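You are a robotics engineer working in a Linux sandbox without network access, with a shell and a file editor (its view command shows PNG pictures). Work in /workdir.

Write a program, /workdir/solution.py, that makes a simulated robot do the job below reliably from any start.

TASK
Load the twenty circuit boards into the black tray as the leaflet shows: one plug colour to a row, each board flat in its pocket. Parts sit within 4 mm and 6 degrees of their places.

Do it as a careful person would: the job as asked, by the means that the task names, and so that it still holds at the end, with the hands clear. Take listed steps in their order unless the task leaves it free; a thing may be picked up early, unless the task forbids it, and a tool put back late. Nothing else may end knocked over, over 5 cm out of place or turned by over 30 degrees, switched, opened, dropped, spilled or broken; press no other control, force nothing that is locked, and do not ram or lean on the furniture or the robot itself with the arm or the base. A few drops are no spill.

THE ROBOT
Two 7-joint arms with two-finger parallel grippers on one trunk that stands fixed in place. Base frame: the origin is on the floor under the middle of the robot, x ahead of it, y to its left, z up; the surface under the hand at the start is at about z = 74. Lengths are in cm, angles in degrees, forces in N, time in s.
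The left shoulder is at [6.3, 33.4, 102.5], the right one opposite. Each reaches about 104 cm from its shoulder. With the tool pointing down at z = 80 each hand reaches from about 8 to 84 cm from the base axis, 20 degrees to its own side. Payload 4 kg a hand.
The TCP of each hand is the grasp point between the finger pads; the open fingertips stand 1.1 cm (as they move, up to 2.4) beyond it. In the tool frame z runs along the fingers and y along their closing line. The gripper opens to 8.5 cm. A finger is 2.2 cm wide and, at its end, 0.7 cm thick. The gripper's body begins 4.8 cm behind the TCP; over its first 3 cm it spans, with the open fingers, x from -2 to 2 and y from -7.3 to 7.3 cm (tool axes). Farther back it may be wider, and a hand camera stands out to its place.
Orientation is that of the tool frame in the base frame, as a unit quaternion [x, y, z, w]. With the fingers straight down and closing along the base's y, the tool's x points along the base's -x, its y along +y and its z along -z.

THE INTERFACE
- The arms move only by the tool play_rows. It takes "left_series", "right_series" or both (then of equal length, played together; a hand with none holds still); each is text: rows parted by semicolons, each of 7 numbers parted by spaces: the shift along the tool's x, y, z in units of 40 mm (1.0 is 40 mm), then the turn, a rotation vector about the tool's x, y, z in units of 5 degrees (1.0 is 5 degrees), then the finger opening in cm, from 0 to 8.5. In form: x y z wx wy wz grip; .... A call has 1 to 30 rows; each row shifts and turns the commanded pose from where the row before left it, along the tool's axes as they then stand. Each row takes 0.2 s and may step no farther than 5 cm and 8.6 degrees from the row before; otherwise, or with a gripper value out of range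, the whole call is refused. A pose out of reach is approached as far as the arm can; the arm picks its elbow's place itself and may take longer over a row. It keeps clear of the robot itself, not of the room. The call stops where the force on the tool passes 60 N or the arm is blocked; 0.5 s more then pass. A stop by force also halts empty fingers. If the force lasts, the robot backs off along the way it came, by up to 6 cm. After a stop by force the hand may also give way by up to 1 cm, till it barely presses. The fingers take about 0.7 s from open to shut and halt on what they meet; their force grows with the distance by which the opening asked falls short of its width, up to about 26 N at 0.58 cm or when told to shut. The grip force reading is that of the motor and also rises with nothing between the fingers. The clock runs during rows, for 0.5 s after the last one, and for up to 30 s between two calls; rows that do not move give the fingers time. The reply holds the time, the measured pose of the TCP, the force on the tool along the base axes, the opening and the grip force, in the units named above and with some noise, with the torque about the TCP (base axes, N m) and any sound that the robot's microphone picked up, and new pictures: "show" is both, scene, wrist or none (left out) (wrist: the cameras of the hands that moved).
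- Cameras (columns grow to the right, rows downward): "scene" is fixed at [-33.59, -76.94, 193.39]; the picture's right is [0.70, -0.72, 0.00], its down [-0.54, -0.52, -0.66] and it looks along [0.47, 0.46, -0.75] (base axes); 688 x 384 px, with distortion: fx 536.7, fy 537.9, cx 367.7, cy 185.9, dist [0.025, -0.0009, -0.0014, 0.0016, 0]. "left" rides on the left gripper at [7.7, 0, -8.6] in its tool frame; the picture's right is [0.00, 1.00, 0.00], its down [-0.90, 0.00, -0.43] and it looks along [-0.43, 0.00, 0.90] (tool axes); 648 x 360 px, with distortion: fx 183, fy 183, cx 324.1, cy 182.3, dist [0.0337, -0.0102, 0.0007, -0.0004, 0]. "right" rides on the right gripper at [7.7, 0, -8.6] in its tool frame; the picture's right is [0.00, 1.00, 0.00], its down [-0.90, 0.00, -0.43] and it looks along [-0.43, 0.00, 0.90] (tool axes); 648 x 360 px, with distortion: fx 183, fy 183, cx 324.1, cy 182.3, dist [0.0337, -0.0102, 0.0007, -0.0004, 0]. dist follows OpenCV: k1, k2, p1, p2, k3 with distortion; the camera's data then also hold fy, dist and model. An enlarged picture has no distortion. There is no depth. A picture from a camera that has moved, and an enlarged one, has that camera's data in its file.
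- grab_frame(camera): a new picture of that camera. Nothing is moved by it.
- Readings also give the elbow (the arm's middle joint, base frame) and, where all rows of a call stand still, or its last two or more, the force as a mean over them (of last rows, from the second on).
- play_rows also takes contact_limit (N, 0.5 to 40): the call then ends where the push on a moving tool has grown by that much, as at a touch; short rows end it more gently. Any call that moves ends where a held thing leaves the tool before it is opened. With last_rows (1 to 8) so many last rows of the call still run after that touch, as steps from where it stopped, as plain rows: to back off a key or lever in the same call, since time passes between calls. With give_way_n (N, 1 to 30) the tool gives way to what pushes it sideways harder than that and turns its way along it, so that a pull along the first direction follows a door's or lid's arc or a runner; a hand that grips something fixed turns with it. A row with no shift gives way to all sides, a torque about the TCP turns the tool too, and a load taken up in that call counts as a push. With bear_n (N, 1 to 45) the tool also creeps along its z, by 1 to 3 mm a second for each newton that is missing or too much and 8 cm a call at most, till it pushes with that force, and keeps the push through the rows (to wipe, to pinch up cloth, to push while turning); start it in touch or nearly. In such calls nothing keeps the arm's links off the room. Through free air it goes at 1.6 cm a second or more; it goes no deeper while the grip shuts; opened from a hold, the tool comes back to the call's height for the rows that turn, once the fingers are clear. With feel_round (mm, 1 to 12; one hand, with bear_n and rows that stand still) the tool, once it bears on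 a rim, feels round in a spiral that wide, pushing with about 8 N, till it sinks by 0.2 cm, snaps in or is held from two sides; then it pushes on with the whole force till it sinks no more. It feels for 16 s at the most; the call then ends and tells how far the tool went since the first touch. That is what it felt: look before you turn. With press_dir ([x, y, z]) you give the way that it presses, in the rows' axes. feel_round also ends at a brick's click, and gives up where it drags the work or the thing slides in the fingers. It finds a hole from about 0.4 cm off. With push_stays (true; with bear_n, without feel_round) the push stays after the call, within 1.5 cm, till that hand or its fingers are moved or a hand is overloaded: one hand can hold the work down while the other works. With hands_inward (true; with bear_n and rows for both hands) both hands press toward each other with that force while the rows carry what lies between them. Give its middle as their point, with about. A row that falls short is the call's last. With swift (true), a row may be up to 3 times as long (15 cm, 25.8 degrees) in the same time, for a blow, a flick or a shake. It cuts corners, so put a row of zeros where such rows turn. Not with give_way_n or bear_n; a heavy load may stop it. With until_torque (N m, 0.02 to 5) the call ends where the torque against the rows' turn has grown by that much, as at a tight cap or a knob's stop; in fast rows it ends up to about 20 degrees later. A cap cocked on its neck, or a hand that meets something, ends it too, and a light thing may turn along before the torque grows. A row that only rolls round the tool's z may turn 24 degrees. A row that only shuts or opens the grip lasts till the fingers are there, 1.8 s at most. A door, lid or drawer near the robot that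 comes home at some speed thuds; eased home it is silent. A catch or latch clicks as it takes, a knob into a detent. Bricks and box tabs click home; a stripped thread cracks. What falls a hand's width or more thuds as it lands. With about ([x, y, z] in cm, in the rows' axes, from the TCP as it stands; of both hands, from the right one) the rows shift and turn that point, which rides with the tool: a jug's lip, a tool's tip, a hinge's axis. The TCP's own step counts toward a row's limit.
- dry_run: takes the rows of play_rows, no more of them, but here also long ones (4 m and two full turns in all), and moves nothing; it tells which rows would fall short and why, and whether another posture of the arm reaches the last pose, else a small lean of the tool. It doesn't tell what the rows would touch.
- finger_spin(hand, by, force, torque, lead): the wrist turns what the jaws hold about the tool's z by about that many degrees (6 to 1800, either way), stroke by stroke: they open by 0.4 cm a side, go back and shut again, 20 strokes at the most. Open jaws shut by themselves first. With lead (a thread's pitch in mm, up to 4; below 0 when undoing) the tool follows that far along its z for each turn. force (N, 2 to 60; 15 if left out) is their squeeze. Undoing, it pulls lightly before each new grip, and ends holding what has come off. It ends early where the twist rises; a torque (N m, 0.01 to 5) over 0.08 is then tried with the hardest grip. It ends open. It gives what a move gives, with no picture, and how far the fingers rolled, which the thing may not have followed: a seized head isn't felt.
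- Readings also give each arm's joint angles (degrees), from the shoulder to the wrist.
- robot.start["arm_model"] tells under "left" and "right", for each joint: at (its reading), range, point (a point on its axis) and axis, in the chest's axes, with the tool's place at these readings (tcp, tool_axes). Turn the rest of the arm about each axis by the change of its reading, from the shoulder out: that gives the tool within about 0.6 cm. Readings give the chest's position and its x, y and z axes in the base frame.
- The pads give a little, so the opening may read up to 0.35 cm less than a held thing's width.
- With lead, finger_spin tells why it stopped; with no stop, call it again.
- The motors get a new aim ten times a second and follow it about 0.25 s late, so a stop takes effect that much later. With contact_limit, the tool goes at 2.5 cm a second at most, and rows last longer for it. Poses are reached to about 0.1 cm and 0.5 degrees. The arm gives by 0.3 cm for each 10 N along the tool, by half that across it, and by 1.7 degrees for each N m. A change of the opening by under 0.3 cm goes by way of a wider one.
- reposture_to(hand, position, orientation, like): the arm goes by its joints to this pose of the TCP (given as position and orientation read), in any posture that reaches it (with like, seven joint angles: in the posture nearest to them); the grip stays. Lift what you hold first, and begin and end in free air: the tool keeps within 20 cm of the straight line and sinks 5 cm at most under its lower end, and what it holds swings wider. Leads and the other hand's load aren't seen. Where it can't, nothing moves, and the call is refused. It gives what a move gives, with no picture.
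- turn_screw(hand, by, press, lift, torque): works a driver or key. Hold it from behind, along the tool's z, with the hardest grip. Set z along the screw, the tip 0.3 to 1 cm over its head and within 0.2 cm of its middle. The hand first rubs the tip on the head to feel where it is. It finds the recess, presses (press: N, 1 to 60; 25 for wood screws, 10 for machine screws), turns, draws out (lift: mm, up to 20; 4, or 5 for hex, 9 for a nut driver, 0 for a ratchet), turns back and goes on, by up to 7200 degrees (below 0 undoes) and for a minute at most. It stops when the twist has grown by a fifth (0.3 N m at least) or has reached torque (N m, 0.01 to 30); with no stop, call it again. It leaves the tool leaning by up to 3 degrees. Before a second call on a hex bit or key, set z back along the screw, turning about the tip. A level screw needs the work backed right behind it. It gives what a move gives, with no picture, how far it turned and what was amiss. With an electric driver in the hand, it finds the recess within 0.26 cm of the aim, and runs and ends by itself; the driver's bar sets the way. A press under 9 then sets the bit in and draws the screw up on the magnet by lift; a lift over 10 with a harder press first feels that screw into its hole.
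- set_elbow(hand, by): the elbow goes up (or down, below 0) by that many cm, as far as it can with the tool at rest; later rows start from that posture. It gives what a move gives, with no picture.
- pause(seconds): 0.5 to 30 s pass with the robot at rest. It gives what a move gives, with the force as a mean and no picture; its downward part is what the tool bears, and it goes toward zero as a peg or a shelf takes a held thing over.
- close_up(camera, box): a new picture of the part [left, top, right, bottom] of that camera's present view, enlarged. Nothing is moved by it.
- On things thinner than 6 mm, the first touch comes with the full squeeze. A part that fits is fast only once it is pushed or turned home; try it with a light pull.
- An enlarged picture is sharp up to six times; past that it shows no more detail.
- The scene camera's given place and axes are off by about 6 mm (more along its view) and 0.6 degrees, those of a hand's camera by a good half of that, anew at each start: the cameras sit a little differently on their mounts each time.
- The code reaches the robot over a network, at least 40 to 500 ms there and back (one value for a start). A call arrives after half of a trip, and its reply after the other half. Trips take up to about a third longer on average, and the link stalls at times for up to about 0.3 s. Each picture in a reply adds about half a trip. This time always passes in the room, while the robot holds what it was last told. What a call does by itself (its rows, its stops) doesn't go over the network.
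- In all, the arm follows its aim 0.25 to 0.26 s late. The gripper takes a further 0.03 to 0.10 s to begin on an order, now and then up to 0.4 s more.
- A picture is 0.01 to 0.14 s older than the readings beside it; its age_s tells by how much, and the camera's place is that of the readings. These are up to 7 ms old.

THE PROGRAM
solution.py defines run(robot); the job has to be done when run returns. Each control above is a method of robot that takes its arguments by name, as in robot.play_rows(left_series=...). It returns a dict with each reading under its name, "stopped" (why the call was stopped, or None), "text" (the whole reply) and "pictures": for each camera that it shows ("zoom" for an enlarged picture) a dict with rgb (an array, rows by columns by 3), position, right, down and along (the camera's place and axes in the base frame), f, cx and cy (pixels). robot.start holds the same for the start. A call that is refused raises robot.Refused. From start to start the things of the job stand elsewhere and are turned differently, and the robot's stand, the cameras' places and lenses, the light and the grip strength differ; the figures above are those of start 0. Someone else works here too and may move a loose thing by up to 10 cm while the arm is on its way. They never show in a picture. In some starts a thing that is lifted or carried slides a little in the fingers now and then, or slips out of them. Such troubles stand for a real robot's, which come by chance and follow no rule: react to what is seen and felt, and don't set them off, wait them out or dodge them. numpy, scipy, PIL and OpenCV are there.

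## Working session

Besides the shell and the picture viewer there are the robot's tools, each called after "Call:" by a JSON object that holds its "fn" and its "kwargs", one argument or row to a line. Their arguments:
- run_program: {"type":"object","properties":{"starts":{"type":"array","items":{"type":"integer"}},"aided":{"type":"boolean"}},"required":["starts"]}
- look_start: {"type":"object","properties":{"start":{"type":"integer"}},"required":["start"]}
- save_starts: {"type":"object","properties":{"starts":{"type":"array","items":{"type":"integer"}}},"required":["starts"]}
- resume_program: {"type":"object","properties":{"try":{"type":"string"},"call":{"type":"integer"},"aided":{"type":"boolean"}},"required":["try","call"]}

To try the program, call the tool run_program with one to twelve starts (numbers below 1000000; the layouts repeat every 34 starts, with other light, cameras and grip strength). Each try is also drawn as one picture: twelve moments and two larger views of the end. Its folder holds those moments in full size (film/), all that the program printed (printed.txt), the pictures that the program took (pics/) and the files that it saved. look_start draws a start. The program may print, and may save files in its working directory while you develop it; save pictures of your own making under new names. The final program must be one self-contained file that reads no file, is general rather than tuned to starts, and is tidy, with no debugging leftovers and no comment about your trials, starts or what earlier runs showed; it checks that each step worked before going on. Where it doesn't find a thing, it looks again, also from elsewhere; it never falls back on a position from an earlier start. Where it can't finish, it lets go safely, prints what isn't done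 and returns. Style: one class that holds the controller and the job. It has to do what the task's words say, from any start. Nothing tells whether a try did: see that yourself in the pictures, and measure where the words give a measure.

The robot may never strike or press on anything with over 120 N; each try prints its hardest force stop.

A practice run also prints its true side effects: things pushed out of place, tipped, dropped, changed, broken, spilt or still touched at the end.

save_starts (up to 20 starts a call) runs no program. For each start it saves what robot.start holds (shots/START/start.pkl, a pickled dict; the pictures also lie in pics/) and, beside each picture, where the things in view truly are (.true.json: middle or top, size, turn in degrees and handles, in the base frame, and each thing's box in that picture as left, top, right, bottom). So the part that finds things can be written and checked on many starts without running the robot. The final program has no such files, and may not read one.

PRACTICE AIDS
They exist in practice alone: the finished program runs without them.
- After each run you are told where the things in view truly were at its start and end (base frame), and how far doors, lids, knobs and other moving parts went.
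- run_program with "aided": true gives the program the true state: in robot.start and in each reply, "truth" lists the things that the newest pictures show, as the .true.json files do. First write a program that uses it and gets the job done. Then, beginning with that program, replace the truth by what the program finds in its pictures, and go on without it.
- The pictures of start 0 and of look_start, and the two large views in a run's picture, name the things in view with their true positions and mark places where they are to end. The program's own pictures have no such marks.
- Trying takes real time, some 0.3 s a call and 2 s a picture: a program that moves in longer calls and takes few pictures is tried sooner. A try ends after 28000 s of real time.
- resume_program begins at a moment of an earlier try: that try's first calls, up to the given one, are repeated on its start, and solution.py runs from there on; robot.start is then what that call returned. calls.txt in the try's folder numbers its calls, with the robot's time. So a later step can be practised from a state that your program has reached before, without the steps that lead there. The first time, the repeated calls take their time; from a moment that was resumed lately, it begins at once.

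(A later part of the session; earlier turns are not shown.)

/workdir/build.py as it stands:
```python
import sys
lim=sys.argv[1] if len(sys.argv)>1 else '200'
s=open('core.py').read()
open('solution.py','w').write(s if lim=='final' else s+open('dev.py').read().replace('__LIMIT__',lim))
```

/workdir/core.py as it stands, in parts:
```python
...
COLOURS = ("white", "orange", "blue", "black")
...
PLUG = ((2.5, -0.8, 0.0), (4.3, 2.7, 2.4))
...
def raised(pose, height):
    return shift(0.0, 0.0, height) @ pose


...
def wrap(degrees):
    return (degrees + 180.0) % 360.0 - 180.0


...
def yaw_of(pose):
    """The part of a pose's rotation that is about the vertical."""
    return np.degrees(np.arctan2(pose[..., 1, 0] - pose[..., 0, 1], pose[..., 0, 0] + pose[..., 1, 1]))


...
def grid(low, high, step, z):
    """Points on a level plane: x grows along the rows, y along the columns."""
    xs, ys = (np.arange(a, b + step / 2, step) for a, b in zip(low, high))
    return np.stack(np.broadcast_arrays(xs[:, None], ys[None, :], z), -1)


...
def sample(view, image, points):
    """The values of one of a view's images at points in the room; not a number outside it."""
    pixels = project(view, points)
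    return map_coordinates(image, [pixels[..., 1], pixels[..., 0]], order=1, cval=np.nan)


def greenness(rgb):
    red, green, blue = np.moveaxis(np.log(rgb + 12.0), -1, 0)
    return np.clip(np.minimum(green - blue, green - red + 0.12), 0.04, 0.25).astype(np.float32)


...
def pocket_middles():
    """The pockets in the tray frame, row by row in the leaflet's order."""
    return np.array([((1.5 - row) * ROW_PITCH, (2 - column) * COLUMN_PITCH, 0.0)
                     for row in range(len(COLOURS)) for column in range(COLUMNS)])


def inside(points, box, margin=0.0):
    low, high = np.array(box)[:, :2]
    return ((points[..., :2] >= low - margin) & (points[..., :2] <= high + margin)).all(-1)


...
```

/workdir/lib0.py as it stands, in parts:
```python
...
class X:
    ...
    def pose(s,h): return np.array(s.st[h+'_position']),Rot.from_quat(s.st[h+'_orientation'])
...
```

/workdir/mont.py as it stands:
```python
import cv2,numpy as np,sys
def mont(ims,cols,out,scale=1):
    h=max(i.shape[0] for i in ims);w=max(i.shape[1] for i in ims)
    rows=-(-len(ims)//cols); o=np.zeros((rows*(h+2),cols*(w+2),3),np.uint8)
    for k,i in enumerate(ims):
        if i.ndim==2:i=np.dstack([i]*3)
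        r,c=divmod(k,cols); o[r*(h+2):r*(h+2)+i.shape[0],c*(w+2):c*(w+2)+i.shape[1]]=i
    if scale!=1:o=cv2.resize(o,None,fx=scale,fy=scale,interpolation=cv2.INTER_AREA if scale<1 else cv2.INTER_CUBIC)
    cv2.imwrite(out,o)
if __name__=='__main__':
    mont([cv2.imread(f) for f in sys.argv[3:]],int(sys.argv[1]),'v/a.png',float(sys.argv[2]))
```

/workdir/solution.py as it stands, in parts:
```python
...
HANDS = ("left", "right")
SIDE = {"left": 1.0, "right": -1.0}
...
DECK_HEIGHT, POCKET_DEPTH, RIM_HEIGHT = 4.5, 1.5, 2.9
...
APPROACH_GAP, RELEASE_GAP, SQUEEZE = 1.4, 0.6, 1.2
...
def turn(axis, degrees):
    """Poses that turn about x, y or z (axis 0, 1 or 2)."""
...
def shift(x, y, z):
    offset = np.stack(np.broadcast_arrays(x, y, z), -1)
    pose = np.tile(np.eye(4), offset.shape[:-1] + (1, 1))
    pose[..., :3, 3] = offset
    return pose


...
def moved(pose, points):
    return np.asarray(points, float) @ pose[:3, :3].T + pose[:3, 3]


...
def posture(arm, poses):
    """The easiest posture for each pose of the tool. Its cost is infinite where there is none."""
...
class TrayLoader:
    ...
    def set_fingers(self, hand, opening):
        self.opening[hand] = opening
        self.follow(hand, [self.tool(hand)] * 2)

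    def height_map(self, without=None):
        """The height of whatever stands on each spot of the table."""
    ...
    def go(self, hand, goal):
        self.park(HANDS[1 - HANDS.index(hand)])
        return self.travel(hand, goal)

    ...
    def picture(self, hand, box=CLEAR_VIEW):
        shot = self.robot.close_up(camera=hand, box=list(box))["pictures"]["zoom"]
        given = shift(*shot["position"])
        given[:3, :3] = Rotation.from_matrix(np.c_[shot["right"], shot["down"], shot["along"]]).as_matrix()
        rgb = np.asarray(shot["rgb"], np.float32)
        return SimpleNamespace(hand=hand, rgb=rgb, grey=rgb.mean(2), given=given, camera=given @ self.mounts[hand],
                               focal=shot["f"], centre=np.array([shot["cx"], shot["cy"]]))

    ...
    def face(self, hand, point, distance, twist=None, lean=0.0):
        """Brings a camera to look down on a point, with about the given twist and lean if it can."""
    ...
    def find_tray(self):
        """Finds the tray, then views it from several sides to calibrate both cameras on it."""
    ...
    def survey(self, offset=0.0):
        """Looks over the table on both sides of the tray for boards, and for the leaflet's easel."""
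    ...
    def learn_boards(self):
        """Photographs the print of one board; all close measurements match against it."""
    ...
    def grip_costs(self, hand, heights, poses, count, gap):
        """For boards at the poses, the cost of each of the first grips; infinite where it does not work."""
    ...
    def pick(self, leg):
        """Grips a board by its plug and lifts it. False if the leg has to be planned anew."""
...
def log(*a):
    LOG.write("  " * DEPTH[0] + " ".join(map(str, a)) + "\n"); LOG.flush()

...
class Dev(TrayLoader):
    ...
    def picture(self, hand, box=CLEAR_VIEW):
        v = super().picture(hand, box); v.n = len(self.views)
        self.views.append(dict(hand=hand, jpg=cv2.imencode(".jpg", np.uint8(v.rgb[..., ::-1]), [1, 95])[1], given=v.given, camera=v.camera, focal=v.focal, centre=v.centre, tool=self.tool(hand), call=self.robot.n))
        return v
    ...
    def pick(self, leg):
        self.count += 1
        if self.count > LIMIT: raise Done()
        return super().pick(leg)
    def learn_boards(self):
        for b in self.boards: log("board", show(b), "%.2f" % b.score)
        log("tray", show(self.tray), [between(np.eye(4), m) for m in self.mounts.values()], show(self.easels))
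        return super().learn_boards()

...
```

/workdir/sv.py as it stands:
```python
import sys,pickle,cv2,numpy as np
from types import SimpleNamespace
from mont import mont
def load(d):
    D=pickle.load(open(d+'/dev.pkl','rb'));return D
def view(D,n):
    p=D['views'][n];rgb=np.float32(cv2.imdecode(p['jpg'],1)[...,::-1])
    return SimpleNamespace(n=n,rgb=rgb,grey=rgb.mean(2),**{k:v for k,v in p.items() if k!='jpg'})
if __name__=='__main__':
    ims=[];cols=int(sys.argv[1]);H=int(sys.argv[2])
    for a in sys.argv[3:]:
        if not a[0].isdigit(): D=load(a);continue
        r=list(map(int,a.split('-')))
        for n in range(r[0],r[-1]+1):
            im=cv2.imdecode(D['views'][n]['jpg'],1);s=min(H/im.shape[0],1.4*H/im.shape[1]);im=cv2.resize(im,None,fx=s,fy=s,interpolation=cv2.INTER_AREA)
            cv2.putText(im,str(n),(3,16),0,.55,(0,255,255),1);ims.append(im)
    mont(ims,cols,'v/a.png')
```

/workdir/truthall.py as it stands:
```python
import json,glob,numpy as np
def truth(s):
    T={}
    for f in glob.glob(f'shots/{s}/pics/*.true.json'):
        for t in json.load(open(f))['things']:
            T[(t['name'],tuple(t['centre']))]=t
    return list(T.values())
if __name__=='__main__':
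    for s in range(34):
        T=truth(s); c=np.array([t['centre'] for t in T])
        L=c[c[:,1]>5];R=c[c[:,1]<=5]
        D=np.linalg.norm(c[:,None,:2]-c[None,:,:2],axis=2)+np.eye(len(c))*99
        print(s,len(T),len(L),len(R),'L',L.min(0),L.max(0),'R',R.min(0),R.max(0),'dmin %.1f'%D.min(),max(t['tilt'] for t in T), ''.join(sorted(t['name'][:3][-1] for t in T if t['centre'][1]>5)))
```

View /workdir/v/a.png

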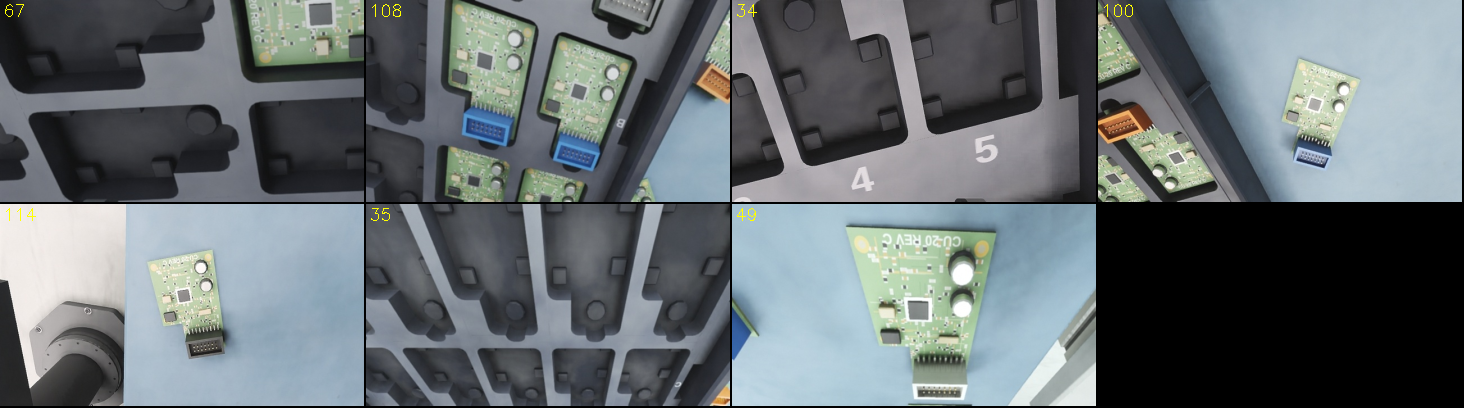

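View /workdir/runs/009_start8/film.png

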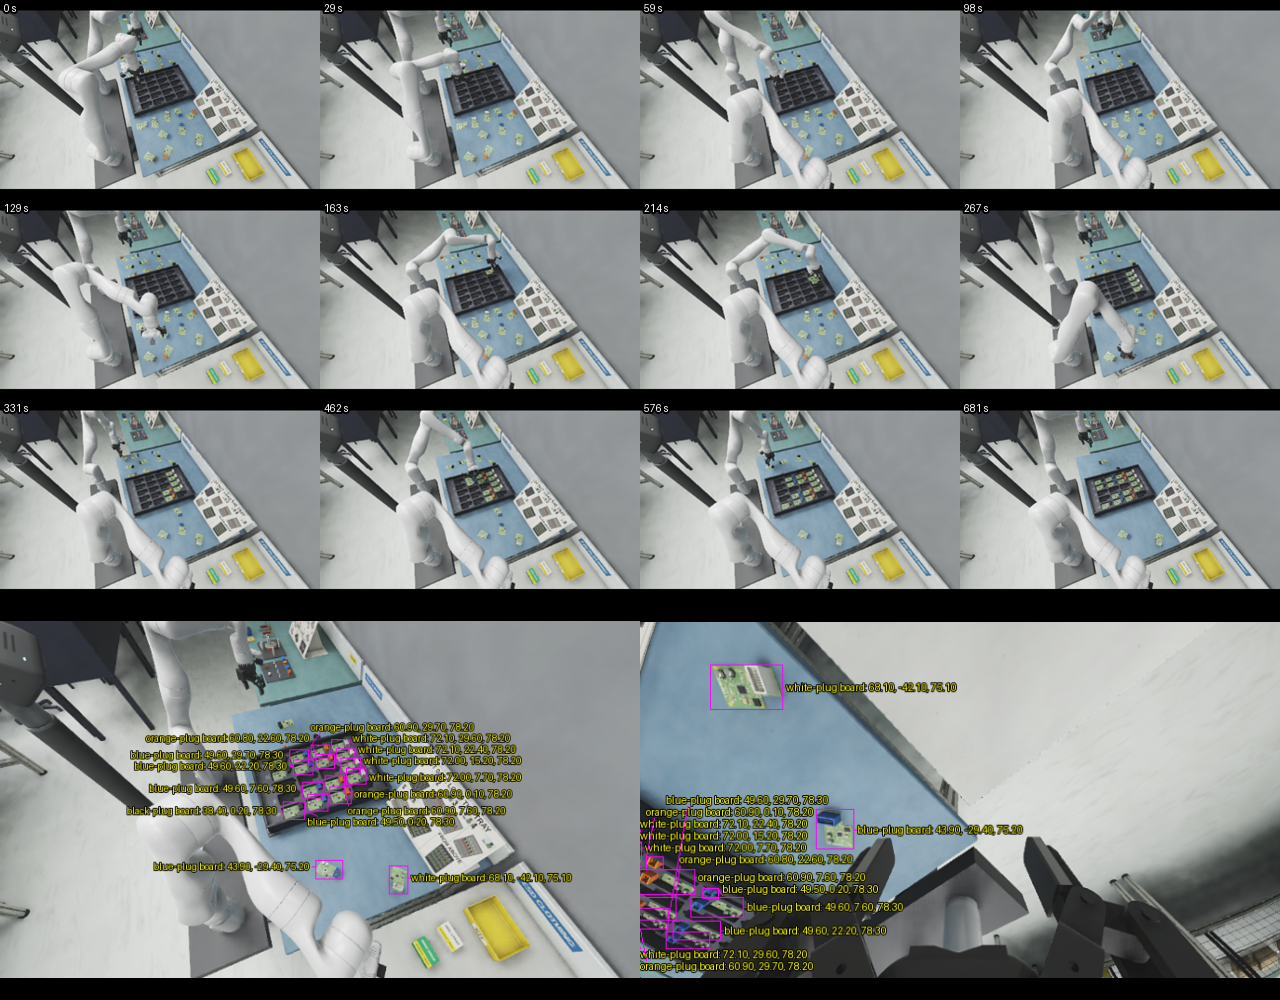

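```bash
cd /workdir && sed -n '/^check_tray/,/^=check_tray/p' runs/009_start8/log.txt | grep -v patches| cut -c1-150 | head -70; grep -c . runs/009_start8/log.txt; grep "^end" runs/009_start8/log.txt | wc -l; sed -n '262,300p' runs/009_start3/log.txt | cut -c1-140
```

```text
check_tray
  park right
  =park None 
  travel left T(68.54 9.25 91.73 y-120.3 t6.5)
    #463 t664.6 play_rows left rows11 [68.37  9.38 91.73] F [-0.5 -1.   0.1] o 8.54 g 0.0 q [ 31  57  24  40 -13  84 -76] 
  =travel True 
  measure left <white P(71.88 29.66 77.15 y-0.0 t0.2) pk=0>
  =measure True <white P(71.97 29.69 77.15 y-0.1 t0.0) pk=0> seat [ 0.05 -0.05 -0.   -0.    0.   -0.05]
  measure left <white P(71.86 22.43 77.15 y0.1 t0.1) pk=1>
  =measure True <white P(71.94 22.41 77.21 y0.1 t0.0) pk=1> seat [ 0.03  0.03  0.07 -0.01  0.01  0.18]
  measure left <white P(71.92 15.16 77.27 y-0.1 t0.0) pk=2>
  =measure True <white P(71.85 15.17 77.22 y-0.2 t0.0) pk=2> seat [-0.06  0.16  0.07  0.    0.   -0.11]
  measure left <white P(71.95 7.64 77.24 y0.1 t0.0) pk=3>
  =measure True <white P(71.87 7.59 77.15 y0.1 t0.0) pk=3> seat [-0.02 -0.06  0.   -0.    0.02  0.18]
  park right
  =park None 
  travel left T(58.62 8.68 91.73 y-108.2 t6.5)
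    #469 t668.1 play_rows left rows7 [58.54  8.5  91.61] F [ 1.3  0.3 -0.4] o 8.54 g 0.1 q [ 41  45  27  67 -13  72 -90] 
  =travel True 
  measure left <orange P(60.87 0.20 77.18 y-0.0 t0.0) pk=9>
  =measure True <orange P(60.76 -0.02 77.15 y-0.1 t0.0) pk=9> seat [ 0.07 -0.33  0.   -0.01  0.03 -0.01]
  measure left <orange P(60.79 7.69 77.15 y-0.2 t0.2) pk=8>
  =measure True <orange P(60.75 7.51 77.15 y-0.3 t0.0) pk=8> seat [ 0.06 -0.15  0.   -0.    0.02 -0.26]
  measure left <orange P(60.78 29.63 77.15 y0.4 t0.0) pk=5>
  =measure True <orange P(60.68 22.58 77.15 y0.1 t0.0) pk=6> seat [-0.03  0.19  0.    0.01  0.    0.13]
  measure left <orange P(60.72 22.52 77.25 y0.1 t0.0) pk=6>
  =measure True <orange P(60.68 22.56 77.22 y0.1 t0.0) pk=6> seat [-0.03  0.17  0.07 -0.    0.    0.17]
  park right
  =park None 
  travel left T(48.64 8.42 91.73 y-97.4 t6.5)
    #475 t671.7 play_rows left rows7 [48.7   8.3  91.71] F [-0.5 -0.8  0. ] o 8.54 g 0.0 q [  53   35   32   87  -13   65 -103] 
  =travel True 
  measure left <blue P(49.54 22.25 77.27 y0.7 t0.0) pk=11>
  =measure True <blue P(49.49 22.16 77.20 y0.7 t0.0) pk=11> seat [-0.02 -0.24  0.06 -0.   -0.    0.74]
  measure left <blue P(49.51 0.31 77.21 y0.1 t0.0) pk=14>
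  =measure True <blue P(49.36 0.08 77.15 y0.0 t0.0) pk=14> seat [-0.13 -0.24  0.   -0.01  0.02  0.1 ]
  measure left <blue P(49.67 7.69 77.20 y-0.3 t0.0) pk=13>
  =measure True <blue P(49.52 7.53 77.15 y-0.4 t0.0) pk=13> seat [ 0.02 -0.15  0.   -0.    0.01 -0.31]
  measure left <blue P(49.61 29.67 77.21 y-0.2 t0.0) pk=10>
  =measure True <blue P(49.50 22.17 77.15 y0.7 t0.0) pk=11> seat [-0.01 -0.22  0.    0.    0.    0.73]
  park right
  =park None 
  travel left T(38.41 8.37 91.73 y-89.1 t6.5)
    #481 t675.3 play_rows left rows7 [38.47  8.41 91.89] F [-0.3  0.  -0.2] o 8.54 g 0.0 q [  65   27   35  102  -11   60 -118] 
  =travel True 
  measure left <black P(38.41 0.30 77.16 y0.1 t0.0) pk=19>
  =measure True <black P(38.27 0.08 77.15 y-0.0 t0.0) pk=19> seat [-0.01 -0.25  0.    0.01  0.01  0.01]
  measure left <black P(38.30 29.63 77.26 y-0.1 t0.0) pk=15>
  =measure True <black P(38.49 22.51 77.15 y0.0 t0.0) pk=16> seat [ 0.19  0.1   0.   -0.01  0.    0.1 ]
  measure left <black P(38.42 22.38 77.15 y-0.1 t0.1) pk=16>
  =measure True <black P(38.49 22.50 77.20 y-0.1 t0.0) pk=16> seat [ 0.18  0.09  0.05 -0.   -0.01  0.  ]
=check_tray None 
1317
13
    park right
    =park None 
    travel left T(44.59 2.16 85.14 y150.0 t0.3)
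      #123 t180.2 play_rows left rows27 [48.    4.1  86.58] F [-1.5 -2.1  0.5] o 0.64 g 0.0 q [ 23  39 -19  88  14  56 -29] STOP stopped in 
    =travel False 
    release
      #124 t181.4 play_rows left rows2 [48.16  4.28 86.6 ] F [ 0.1  0.8 -0.4] o 2.43 g 0.1 q [ 23  39 -18  88  14  56 -29] 
      #125 t182.8 play_rows left rows4 [48.14  4.24 91.12] F [-1.4  0.2  0.3] o 2.43 g 0.1 q [ 22  36 -19  84  12  62 -28] 
      #126 t184.4 play_rows left rows2 [48.15  4.26 91.09] F [-0.3 -0.1 -0.1] o 8.55 g 0.1 q [ 22  36 -19  84  12  62 -28] 
      measure left <white P(47.88 0.49 82.96 y73.3 t0.3) pk=None>
        patches view34 0
      =measure False <white P(47.88 0.49 82.96 y73.3 t0.3) pk=None>
      search_around left [47.88  0.49 82.96]
        park right
        =park None 
        travel left T(41.73 3.08 97.12 y157.2 t6.5)
          #129 t186.8 play_rows left rows6 [41.74  3.08 97.15] F [-0.8 -0.3 -0.8] o 8.55 g 0.2 q [ 26  23 -22  95  13  59 -29] 
        =travel True 
        measure left <None P(58.39 8.22 78.53 y108.0 t0.0) pk=None>
          patches view36 50
          patches view36 50
        =measure True <white P(58.28 8.17 78.53 y107.2 t0.0) pk=None> seat [ -1.18  -1.85   1.5    0.04  -0.01 107.19]
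      =search_around None 
    =release None 
  =deliver None 
  plan <white P(58.28 8.17 78.53 y107.2 t0.0) pk=None>
  =plan leg<c0.8 <white P(58.28 8.17 78.53 y107.2 t0.0) pk=None> left g6(side0 lean-25 var0) -> P(81.86 17.40 77.03 y0.0 t0.0) pk=1> 
  pick leg<c0.8 <white P(58.28 8.17 78.53 y107.2 t0.0) pk=None> left g6(side0 lean-25 var0) -> P(81.86 17.40 77.03 y0.0 t0.0) pk=1>
    park right
    =park None 
    travel left T(56.54 10.59 86.23 y107.2 t25.0)
      #133 t192.3 play_rows left rows12 [56.48 10.57 86.16] F [-0.5 -0.5  0.1] o 8.55 g 0.0 q [ 24  59 -22  54  32  92  28] 
    =travel True 
    measure left <white P(58.28 8.17 78.53 y107.2 t0.0) pk=None>
      patches view37 52
      patches view37 52
    =measure True <white P(58.24 8.14 78.54 y107.3 t0.0) pk=None> seat [ -1.22  -1.89   1.5    0.01   0.01 107.23]
    settle left T(56.50 10.55 84.04 y107.3 t25.0) [[0.00,0.00,2.00]] 0.15
      #135 t194.0 play_rows left rows4 [56.56 10.62 84.08] F [-0.3 -0.3 -0.2] o 4.91 g 0.1 q [ 25  60 -21  54  32  90  28] 
```

```bash
cd /workdir && cat > exp1.py <<'E'

class Dev(Dev):
    def work(self):
        self.find_tray(); self.survey(); self.learn_boards()
        rng = np.random.default_rng(int(self.readings["left_position"][0] * 100))
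        for hand in HANDS:
            side = SIDE[hand]
            mine = sorted([b for b in self.boards if side * (b.pose[1, 3] - self.tray[1, 3]) > 0], key=lambda b: abs(b.pose[1, 3] - self.tray[1, 3]))[:4]
            for k, b in enumerate(mine):
                c = self.grip_costs(hand, self.height_map(without=b), b.pose, 92, APPROACH_GAP)
                if not np.isfinite(c.min()): continue
                leg = SimpleNamespace(cost=0, board=b, hand=hand, grip=c.argmin(), target=b.pose, pocket=None)
                if not (self.pick(leg) or self.pick(leg)): continue
                x = -22 + 10 * k
                P = self.tray @ shift(x, side * (21 + rng.uniform(0.3, 2.5)), RIM_HEIGHT + 1.5) @ turn(2, rng.uniform(0, 360, 12)) @ shift(-0.9, -0.3, 0)
                cost = posture(self.arms[hand], P @ self.held.grip).cost
                P = P[np.argmax(cost < 0.5)]
                self.go(hand, P @ self.held.grip)
                self.set_fingers(hand, 8.5); self.held = None
                self.face(hand, moved(self.tray, (x, side * 25, -3)), 22.0)
                self.picture(hand); print(b.colour, len(self.views) - 1)
E
python3 build.py 200; cat exp1.py >> solution.py
```

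```text
(no output)
```

Call:
{"fn": "run_program", "kwargs": {
  "starts": [1,2,5]
}}

```text
start 1: the program ran to its end; ended at 330 s after 217 calls; force stops 0; side effects: none; picture: runs/010_start1/film.png
truly, at the start (base frame, cm): white-plug board middle [76.5, -62.3, 75.1], turned -71.0 degrees; white-plug board middle [78.2, -33.6, 75.1], turned 14.0 degrees; white-plug board middle [30.9, -42.3, 75.1], turned -168.0 degrees; white-plug board middle [63.9, 25.2, 75.1], turned 74.0 degrees; white-plug board middle [49.9, -48.6, 75.1], turned -43.0 degrees; orange-plug board middle [57.6, -35.2, 75.1], turned 178.0 degrees; orange-plug board middle [38.3, 22.3, 75.1], turned -116.0 degrees; orange-plug board middle [80.6, 37.9, 75.1], turned 39.0 degrees; orange-plug board middle [37.4, 50.2, 75.1], turned 24.0 degrees; orange-plug board middle [51.5, -62.9, 75.1], turned 109.0 degrees; blue-plug board middle [47.3, 52.8, 75.2], turned 11.0 degrees; blue-plug board middle [63.3, -48.9, 75.2], turned -106.0 degrees; blue-plug board middle [68.8, 50.5, 75.2], turned -153.0 degrees; blue-plug board middle [77.4, -49.3, 75.2], turned -28.0 degrees; blue-plug board middle [42.4, -33.4, 75.2], turned 176.0 degrees; black-plug board middle [36.7, -61.1, 75.2], turned 146.0 degrees
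truly, at the end (base frame, cm): white-plug board middle [76.5, -62.3, 75.1], turned -71.0 degrees; white-plug board middle [44.3, -32.1, 75.3], turned 62.0 degrees; white-plug board middle [69.6, -41.1, 74.6], turned 180.0 degrees; white-plug board middle [59.9, 22.9, 75.1], turned -139.0 degrees; white-plug board middle [49.9, -48.6, 75.1], turned -43.0 degrees; orange-plug board middle [58.3, -26.9, 82.6], turned 8.0 degrees; orange-plug board middle [41.5, 27.3, 76.8], turned -94.0 degrees; orange-plug board middle [80.6, 37.9, 75.1], turned 39.0 degrees; orange-plug board middle [37.4, 50.2, 75.1], turned 24.0 degrees; orange-plug board middle [51.5, -62.9, 75.1], turned 109.0 degrees; blue-plug board middle [47.3, 52.8, 75.2], turned 11.0 degrees; blue-plug board middle [63.3, -48.9, 75.2], turned -106.0 degrees; blue-plug board middle [68.8, 50.5, 75.2], turned -153.0 degrees; blue-plug board middle [77.4, -49.3, 75.2], turned -28.0 degrees; blue-plug board middle [41.6, -32.6, 75.2], turned -26.0 degrees; black-plug board middle [36.7, -61.1, 75.2], turned 146.0 degrees
orange 29
black 32
white 35
white 39
blue 42
white 45
orange 48
white 51
All twenty boards sit in their pockets.
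picks 9 calls 217 pics 52 sim 330 real 271 cpu 16

start 2: the program ran to its end; ended at 353 s after 213 calls; force stops 0; side effects: none; picture: runs/010_start2/film.png
truly, at the start (base frame, cm): white-plug board middle [63.6, -66.3, 75.1], turned -119.0 degrees; white-plug board middle [70.7, -52.8, 75.1], turned -152.0 degrees; white-plug board middle [34.9, -38.1, 75.1], turned -93.0 degrees; white-plug board middle [67.2, 19.1, 75.1], turned -112.0 degrees; white-plug board middle [43.4, -51.8, 75.1], turned 69.0 degrees; orange-plug board middle [75.3, -39.3, 75.1], turned -109.0 degrees; orange-plug board middle [32.7, 17.0, 75.1], turned -86.0 degrees; orange-plug board middle [27.7, 34.0, 75.1], turned -83.0 degrees; orange-plug board middle [44.9, 56.2, 75.1], turned -171.0 degrees; orange-plug board middle [39.4, -63.1, 75.1], turned -95.0 degrees; blue-plug board middle [52.1, 21.7, 75.2], turned 17.0 degrees; blue-plug board middle [55.8, -37.9, 75.2], turned -116.0 degrees; blue-plug board middle [80.5, 20.1, 75.2], turned 103.0 degrees; blue-plug board middle [55.3, -49.2, 75.2], turned -169.0 degrees; blue-plug board middle [31.3, -50.3, 75.2], turned 104.0 degrees; black-plug board middle [27.1, -64.3, 75.2], turned 135.0 degrees
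truly, at the end (base frame, cm): white-plug board middle [63.6, -66.3, 75.1], turned -119.0 degrees; white-plug board middle [70.7, -52.9, 75.1], turned -152.0 degrees; white-plug board middle [42.4, -35.2, 74.6], turned 58.0 degrees; white-plug board middle [43.7, 16.4, 75.1], turned 167.0 degrees; white-plug board middle [43.4, -51.8, 75.1], turned 69.0 degrees; orange-plug board middle [58.4, -36.9, 74.6], turned -105.0 degrees; orange-plug board middle [26.9, 15.7, 74.6], turned 74.0 degrees; orange-plug board middle [27.7, 34.0, 75.1], turned -83.0 degrees; orange-plug board middle [44.9, 56.2, 75.1], turned -171.0 degrees; orange-plug board middle [39.4, -63.1, 75.1], turned -95.0 degrees; blue-plug board middle [56.7, 24.2, 74.6], turned 97.0 degrees; blue-plug board middle [35.3, -36.2, 76.8], turned -159.0 degrees; blue-plug board middle [57.7, 13.8, 74.6], turned -68.0 degrees; blue-plug board middle [69.9, -45.6, 76.8], turned -162.0 degrees; blue-plug board middle [31.3, -50.3, 75.2], turned 104.0 degrees; black-plug board middle [27.1, -64.3, 75.2], turned 135.0 degrees
orange 29
white 32
blue 35
blue 38
blue 41
white 44
orange 47
blue 50
All twenty boards sit in their pockets.
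picks 8 calls 213 pics 51 sim 353 real 292 cpu 17

start 5: the program ran to its end; ended at 338 s after 225 calls; force stops 0; side effects: none; picture: runs/010_start5/film.png
truly, at the start (base frame, cm): white-plug board middle [71.5, -59.1, 75.1], turned 109.0 degrees; white-plug board middle [55.9, -31.9, 75.1], turned -167.0 degrees; white-plug board middle [44.2, -34.0, 75.1], turned 100.0 degrees; white-plug board middle [78.5, 46.9, 75.1], turned -67.0 degrees; white-plug board middle [62.0, -46.1, 75.1], turned -107.0 degrees; orange-plug board middle [81.9, -33.8, 75.1], turned -177.0 degrees; orange-plug board middle [43.6, 31.5, 75.1], turned 163.0 degrees; orange-plug board middle [57.1, 30.8, 75.1], turned -137.0 degrees; orange-plug board middle [42.6, 54.9, 75.1], turned 32.0 degrees; orange-plug board middle [48.6, -57.3, 75.1], turned -164.0 degrees; blue-plug board middle [53.8, 54.7, 75.2], turned 8.0 degrees; blue-plug board middle [70.8, -27.3, 75.2], turned 118.0 degrees; blue-plug board middle [66.8, 58.3, 75.2], turned -179.0 degrees; blue-plug board middle [82.4, -46.4, 75.2], turned 37.0 degrees; blue-plug board middle [44.2, -46.1, 75.2], turned -101.0 degrees; black-plug board middle [38.1, -57.9, 75.2], turned 166.0 degrees
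truly, at the end (base frame, cm): white-plug board middle [71.5, -59.1, 75.1], turned 109.0 degrees; white-plug board middle [48.6, -23.8, 78.4], turned -171.0 degrees; white-plug board middle [44.1, -35.2, 75.1], turned 93.0 degrees; white-plug board middle [78.5, 46.9, 75.1], turned -67.0 degrees; white-plug board middle [62.0, -46.1, 75.1], turned -107.0 degrees; orange-plug board middle [62.4, -22.1, 82.6], turned -72.0 degrees; orange-plug board middle [63.6, 27.6, 74.6], turned -34.0 degrees; orange-plug board middle [50.4, 26.5, 75.1], turned -178.0 degrees; orange-plug board middle [42.6, 54.9, 75.1], turned 32.0 degrees; orange-plug board middle [48.6, -57.3, 75.1], turned -164.0 degrees; blue-plug board middle [53.8, 54.7, 75.2], turned 8.0 degrees; blue-plug board middle [43.9, -29.9, 75.0], turned -21.0 degrees; blue-plug board middle [66.8, 58.3, 75.2], turned -179.0 degrees; blue-plug board middle [82.4, -46.4, 75.2], turned 37.0 degrees; blue-plug board middle [44.2, -46.1, 75.2], turned -101.0 degrees; black-plug board middle [38.1, -57.9, 75.2], turned 166.0 degrees
black 29
orange 32
orange 36
black 39
blue 42
white 45
orange 48
All twenty boards sit in their pockets.
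picks 10 calls 225 pics 59 sim 338 real 291 cpu 22
```

```bash
cd /workdir && sed -i 's/1.4\*H/1.8*H/' sv.py && python3 sv.py 4 250 runs/010_start1 29 32 35 39 42 45 48 51 runs/010_start2 29 32 35 38 41 44 47 50 runs/010_start5 29 32 36 39 42 45 48
```

```text
(no output)
```

View /workdir/v/a.png

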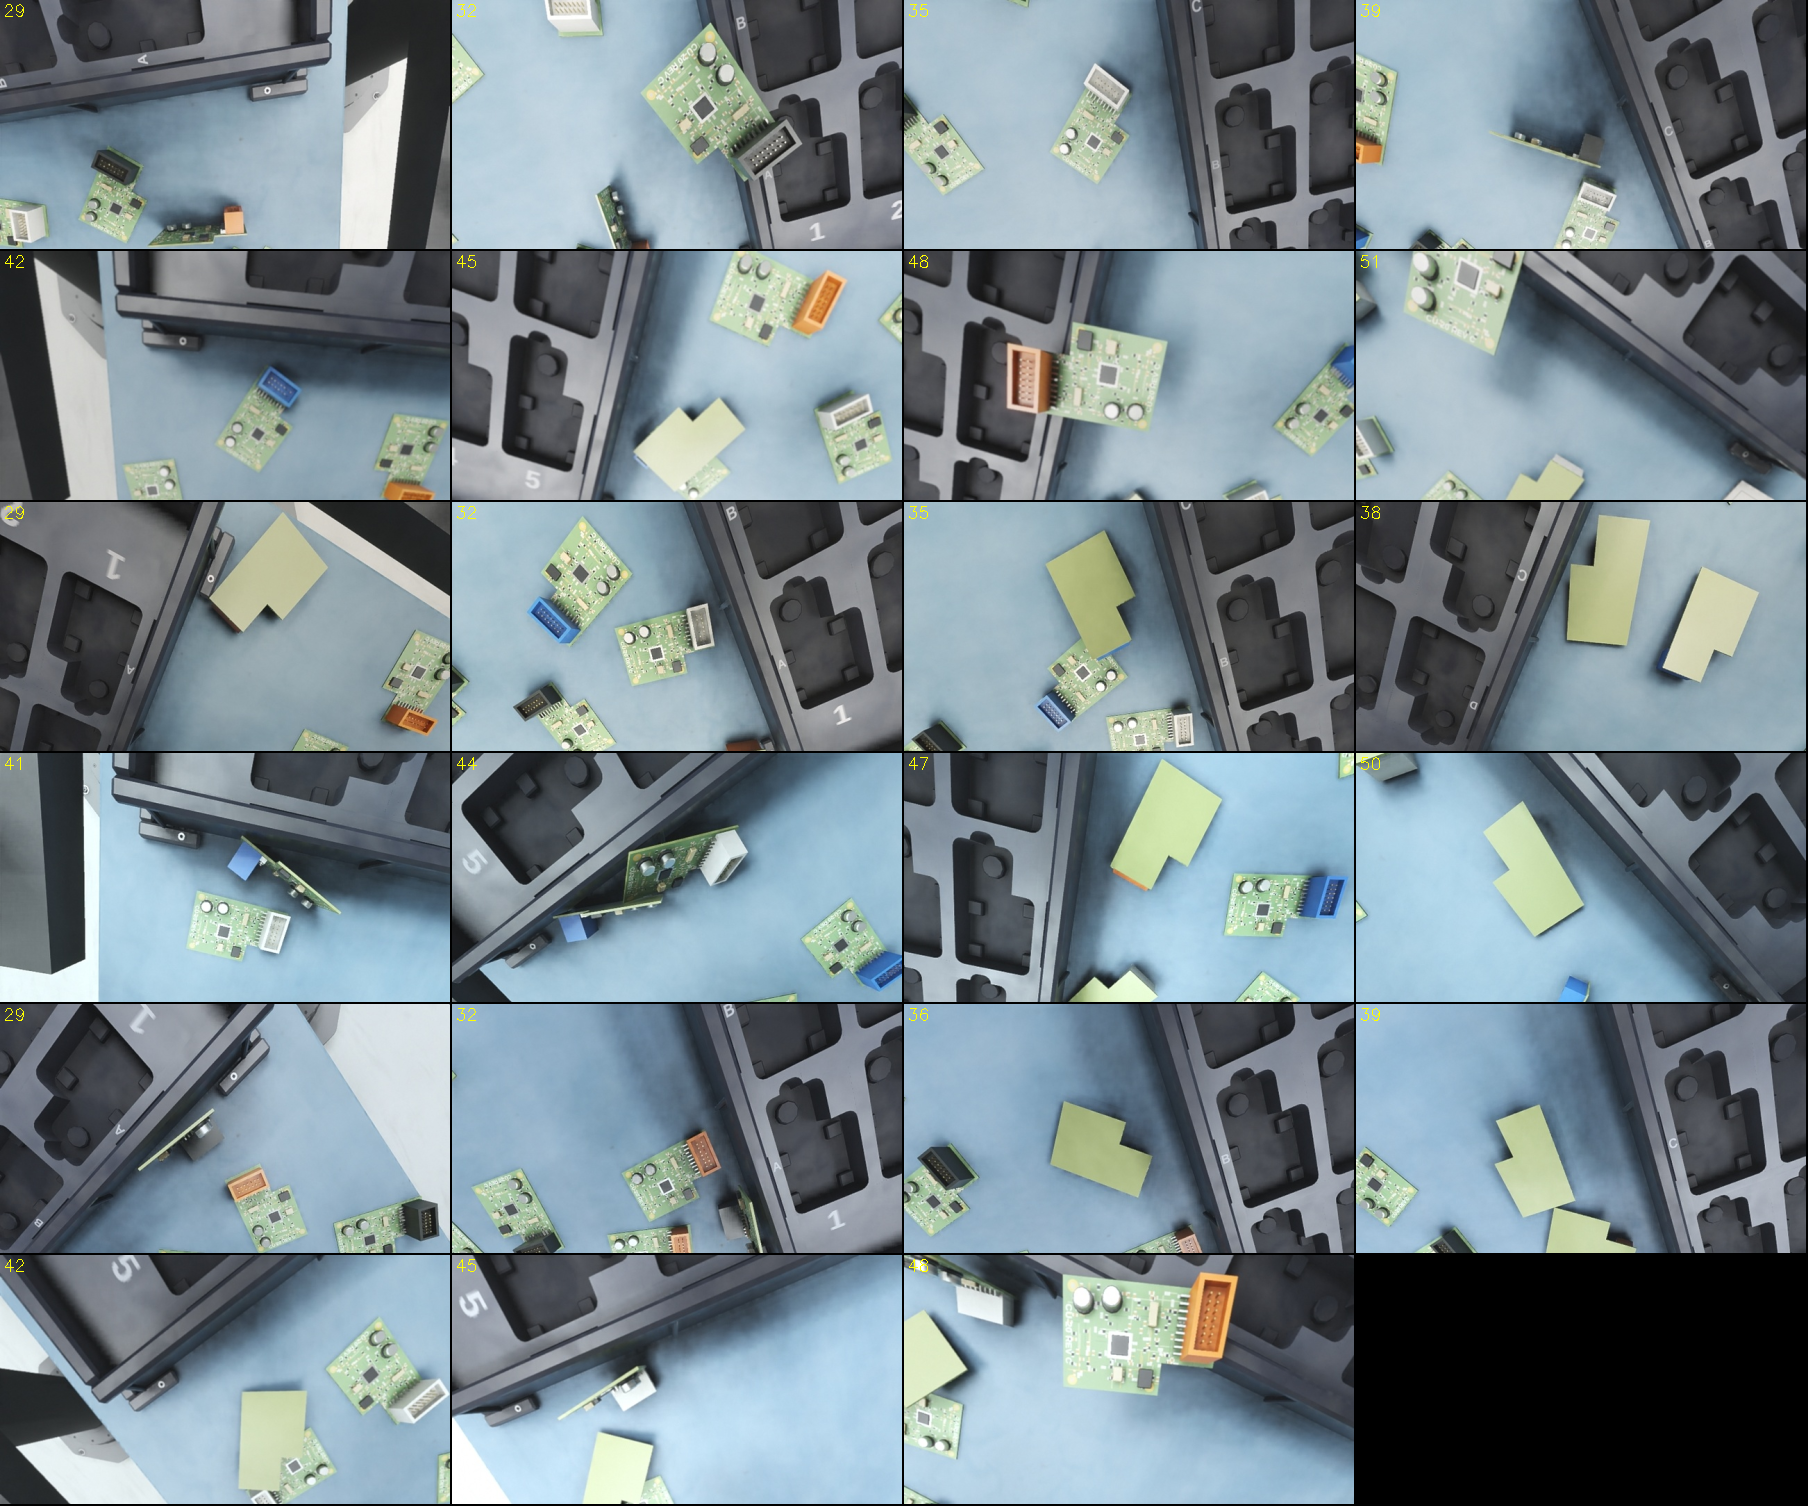

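```bash
cd /workdir && cat > t5.py <<'E'
import glob,re,pickle,sys
from core import *
import sv
from truthall import truth
from mont import mont
def samples(dirs):
  for d in dirs:
    s=int(d.split('start')[1])%34;D=sv.load(d);TR=truth(s);seats=raised(D['tray']@shift(*pocket_middles().T),-1.5);cache={}
    for n,pose,r in D['shades']:
        lab=None
        if pose[2,3]<74.6:
            t=min(TR,key=lambda t:np.hypot(*(t['centre'][:2]-pose[:2,3])));e=np.hypot(*(t['centre'][:2]-pose[:2,3]))
            if e<.6 and abs(wrap(t['yaw']+90-yaw_of(pose)))<10: lab=t['name'][:-11]
        else:
            k=np.linalg.norm(seats[:,:3,3]-pose[:3,3],axis=1)
            if k.min()<.6: lab=COLOURS[k.argmin()//5]
        if lab:
            if n not in cache: cache={n:sv.view(D,n)}
            yield d,lab,cache[n],pose
if __name__=='__main__':
    out={c:[] for c in COLOURS};ims={c:[] for c in COLOURS}
    for d,lab,v,pose in samples(sorted(glob.glob('runs/009*')+glob.glob('runs/010*'))):
        pts=moved(pose,grid((1.5,-1.6),(5.3,3.5),.06,2.3));im=np.stack([np.nan_to_num(sample(v,v.rgb[...,i],pts)) for i in (2,1,0)],-1)
        ims[lab].append(np.uint8(im))
    rng=np.random.default_rng(0)
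    mont([ims[c][i] for c in COLOURS for i in np.linspace(0,len(ims[c])-1,54).astype(int)],18,'v/a.png');print({c:len(ims[c]) for c in ims})
E
OMP_NUM_THREADS=1 python3 t5.py
```

```text
{'white': 125, 'orange': 125, 'blue': 126, 'black': 47}
```

View /workdir/v/a.png

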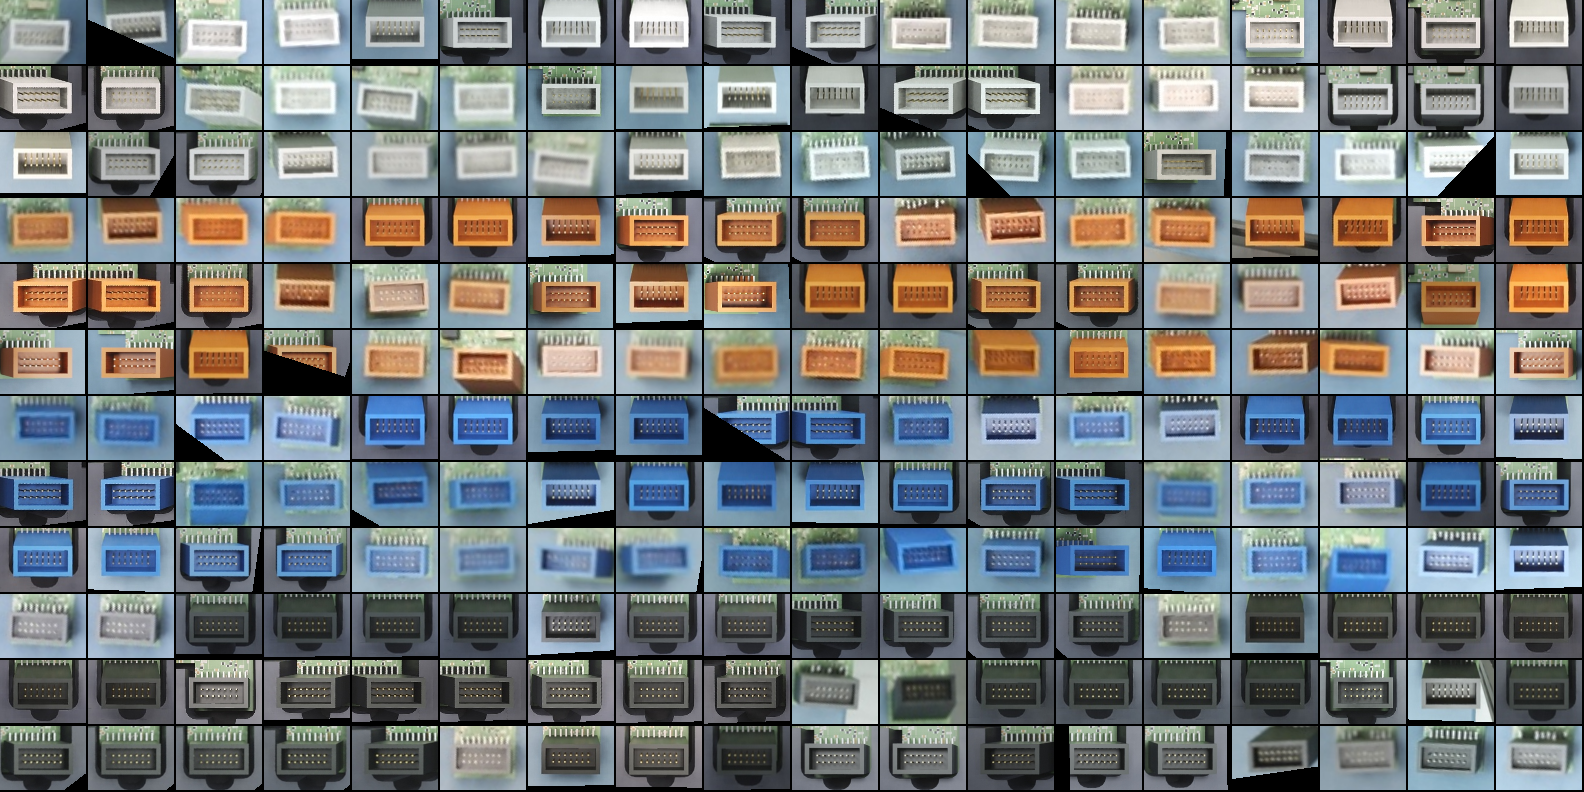

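```bash
cd /workdir && cat > t6.py <<'E'
from t5 import *
np.set_printoptions(precision=2,suppress=True,linewidth=200)
def col(v,P):
    rgb=np.stack([sample(v,v.rgb[...,i],P).ravel() for i in range(3)],-1);return rgb[np.isfinite(rgb[:,0])]
R={c:[] for c in COLOURS}
for d,lab,v,pose in samples(sorted(sum((glob.glob('runs/%s*'%a) for a in sys.argv[1:]),[]))):
    top=grid(np.add(PLUG[0],.08)[:2],np.add(PLUG[1],-.08)[:2],.08,2.3).reshape(-1,3)
    rim=top[~inside(top,PLUG,-.22)]
    a=col(v,moved(pose,top));r=col(v,moved(pose,rim));b=col(v,moved(pose,grid((-3,-2.5),(1.2,2.5),.15,.16)))
    if len(a)<len(top)*.9 or not len(b): continue
    b=b[greenness(b)>=np.percentile(greenness(b),70)]
    L=lambda x:np.log(x+10.)
    B=L(np.median(b,0));A=L(a)-B;red=A[:,0]-A[:,2]
    q=np.percentile(red,[15,50,85])
    R[lab].append([v.focal/np.linalg.norm(pose[:3,3]-v.camera[:3,3]),(L(np.median(r,0))-B).mean(),np.percentile(A.mean(1),85),*q,B[0]-B[2],int(d.split('start')[1]),v.n])
for far in (1,0):
  print('far' if far else 'close')
  for c in COLOURS:
    X=np.array(R[c]);X=X[(X[:,0]<13)==far];print(c,len(X),'\n min',X.min(0)[1:7],'\n p5 ',np.percentile(X,5,0)[1:7],'\n p95',np.percentile(X,95,0)[1:7],'\n max',X.max(0)[1:7])
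pickle.dump(R,open('v/col.pkl','wb'))
E
OMP_NUM_THREADS=1 python3 t6.py 009 010
```

```text
far
white 65 
 min [ 0.02  0.14 -0.16 -0.07 -0.05 -0.  ] 
 p5  [ 0.05  0.15 -0.13 -0.06 -0.04  0.01] 
 p95 [ 0.31  0.34 -0.05 -0.02  0.01  0.14] 
 max [ 0.38  0.4  -0.04 -0.01  0.04  0.15]
orange 60 
 min [-0.46 -0.16  0.06  0.14  0.18  0.  ] 
 p5  [-0.25 -0.11  0.12  0.23  0.27  0.02] 
 p95 [0.08 0.09 0.66 1.09 1.32 0.13] 
 max [0.12 0.11 0.67 1.16 1.42 0.16]
blue 58 
 min [-0.38 -0.23 -1.27 -0.98 -0.81  0.  ] 
 p5  [-0.27 -0.18 -1.21 -0.94 -0.8   0.01] 
 p95 [ 0.03  0.05 -0.42 -0.33 -0.28  0.13] 
 max [ 0.11  0.11 -0.34 -0.29 -0.24  0.14]
black 9 
 min [-0.73 -0.69 -0.16 -0.08 -0.05 -0.01] 
 p5  [-0.58 -0.53 -0.14 -0.08 -0.05  0.  ] 
 p95 [-0.12 -0.11 -0.06 -0.04  0.03  0.12] 
 max [-0.1  -0.1  -0.06 -0.04  0.03  0.13]
close
white 58 
 min [ 0.2   0.2  -0.11 -0.08 -0.04  0.  ] 
 p5  [ 0.23  0.24 -0.1  -0.07 -0.03  0.02] 
 p95 [ 0.46  0.46 -0.05 -0.03  0.05  0.13] 
 max [ 0.48  0.48 -0.05 -0.    0.09  0.14]
orange 63 
 min [-0.23 -0.23 -0.11  0.28  0.61  0.01] 
 p5  [-0.18 -0.16  0.24  0.37  0.79  0.02] 
 p95 [0.13 0.15 0.95 1.12 1.39 0.13] 
 max [0.24 0.25 0.98 1.17 1.43 0.15]
blue 64 
 min [-0.31 -0.3  -1.19 -1.03 -0.91  0.01] 
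 p5  [-0.25 -0.23 -1.16 -1.02 -0.87  0.01] 
 p95 [ 0.13  0.15 -0.64 -0.46 -0.39  0.14] 
 max [ 0.25  0.26 -0.58 -0.33 -0.25  0.15]
black 38 
 min [-0.91 -0.86 -0.14 -0.11 -0.04  0.01] 
 p5  [-0.79 -0.76 -0.13 -0.1  -0.03  0.02] 
 p95 [-0.25 -0.22 -0.07 -0.05  0.08  0.12] 
 max [ 0.03  0.09 -0.06 -0.05  0.1   0.13]
```

```bash
cd /workdir && cat > t7.py <<'E'
import pickle,cv2,numpy as np
from core import *
from mont import mont
T=pickle.load(open('trays0.pkl','rb'));ims=[]
print(type(T),T[0])
for s in list(range(34))+[38,72]:
    p=pickle.load(open(f'shots/{s}/start.pkl','rb'))['pictures']['scene']
    cam=shift(*p['position']);cam[:3,:3]=np.c_[p['right'],p['down'],p['along']]
    v=SimpleNamespace(camera=cam,focal=p['f'],centre=np.array([p['cx'],p['cy']]))
    c=np.ravel(T[s%34])[:2] if np.ravel(T[s%34])[0]>20 else np.ravel(T[s%34])[1:3]
    u,w=np.meshgrid(np.linspace(26,-26,260),np.linspace(34,-3,185))
    P=np.stack([c[0]+25+w*.47,c[1]-44+u,74+w*.88],-1)
    ims.append(np.uint8(np.stack([np.nan_to_num(sample(v,np.float32(p['rgb'][...,i]),P)) for i in (2,1,0)],-1)))
mont(ims,6,'v/a.png')
E
python3 t7.py
```

```text
<class 'dict'> (array([55.5,  5. ]), np.float64(0.0))Traceback (most recent call last):
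  File "/workdir/t7.py", line 10, in <module>
    c=np.ravel(T[s%34])[:2] if np.ravel(T[s%34])[0]>20 else np.ravel(T[s%34])[1:3]
                               ~~~~~~~~^^^^^^^^^
    return asanyarray(a).ravel(order=order)
           ~~~~~~~~~~^^^
ValueError: setting an array element with a sequence. The requested array has an inhomogeneous shape after 1 dimensions. The detected shape was (2,) + inhomogeneous part.
```

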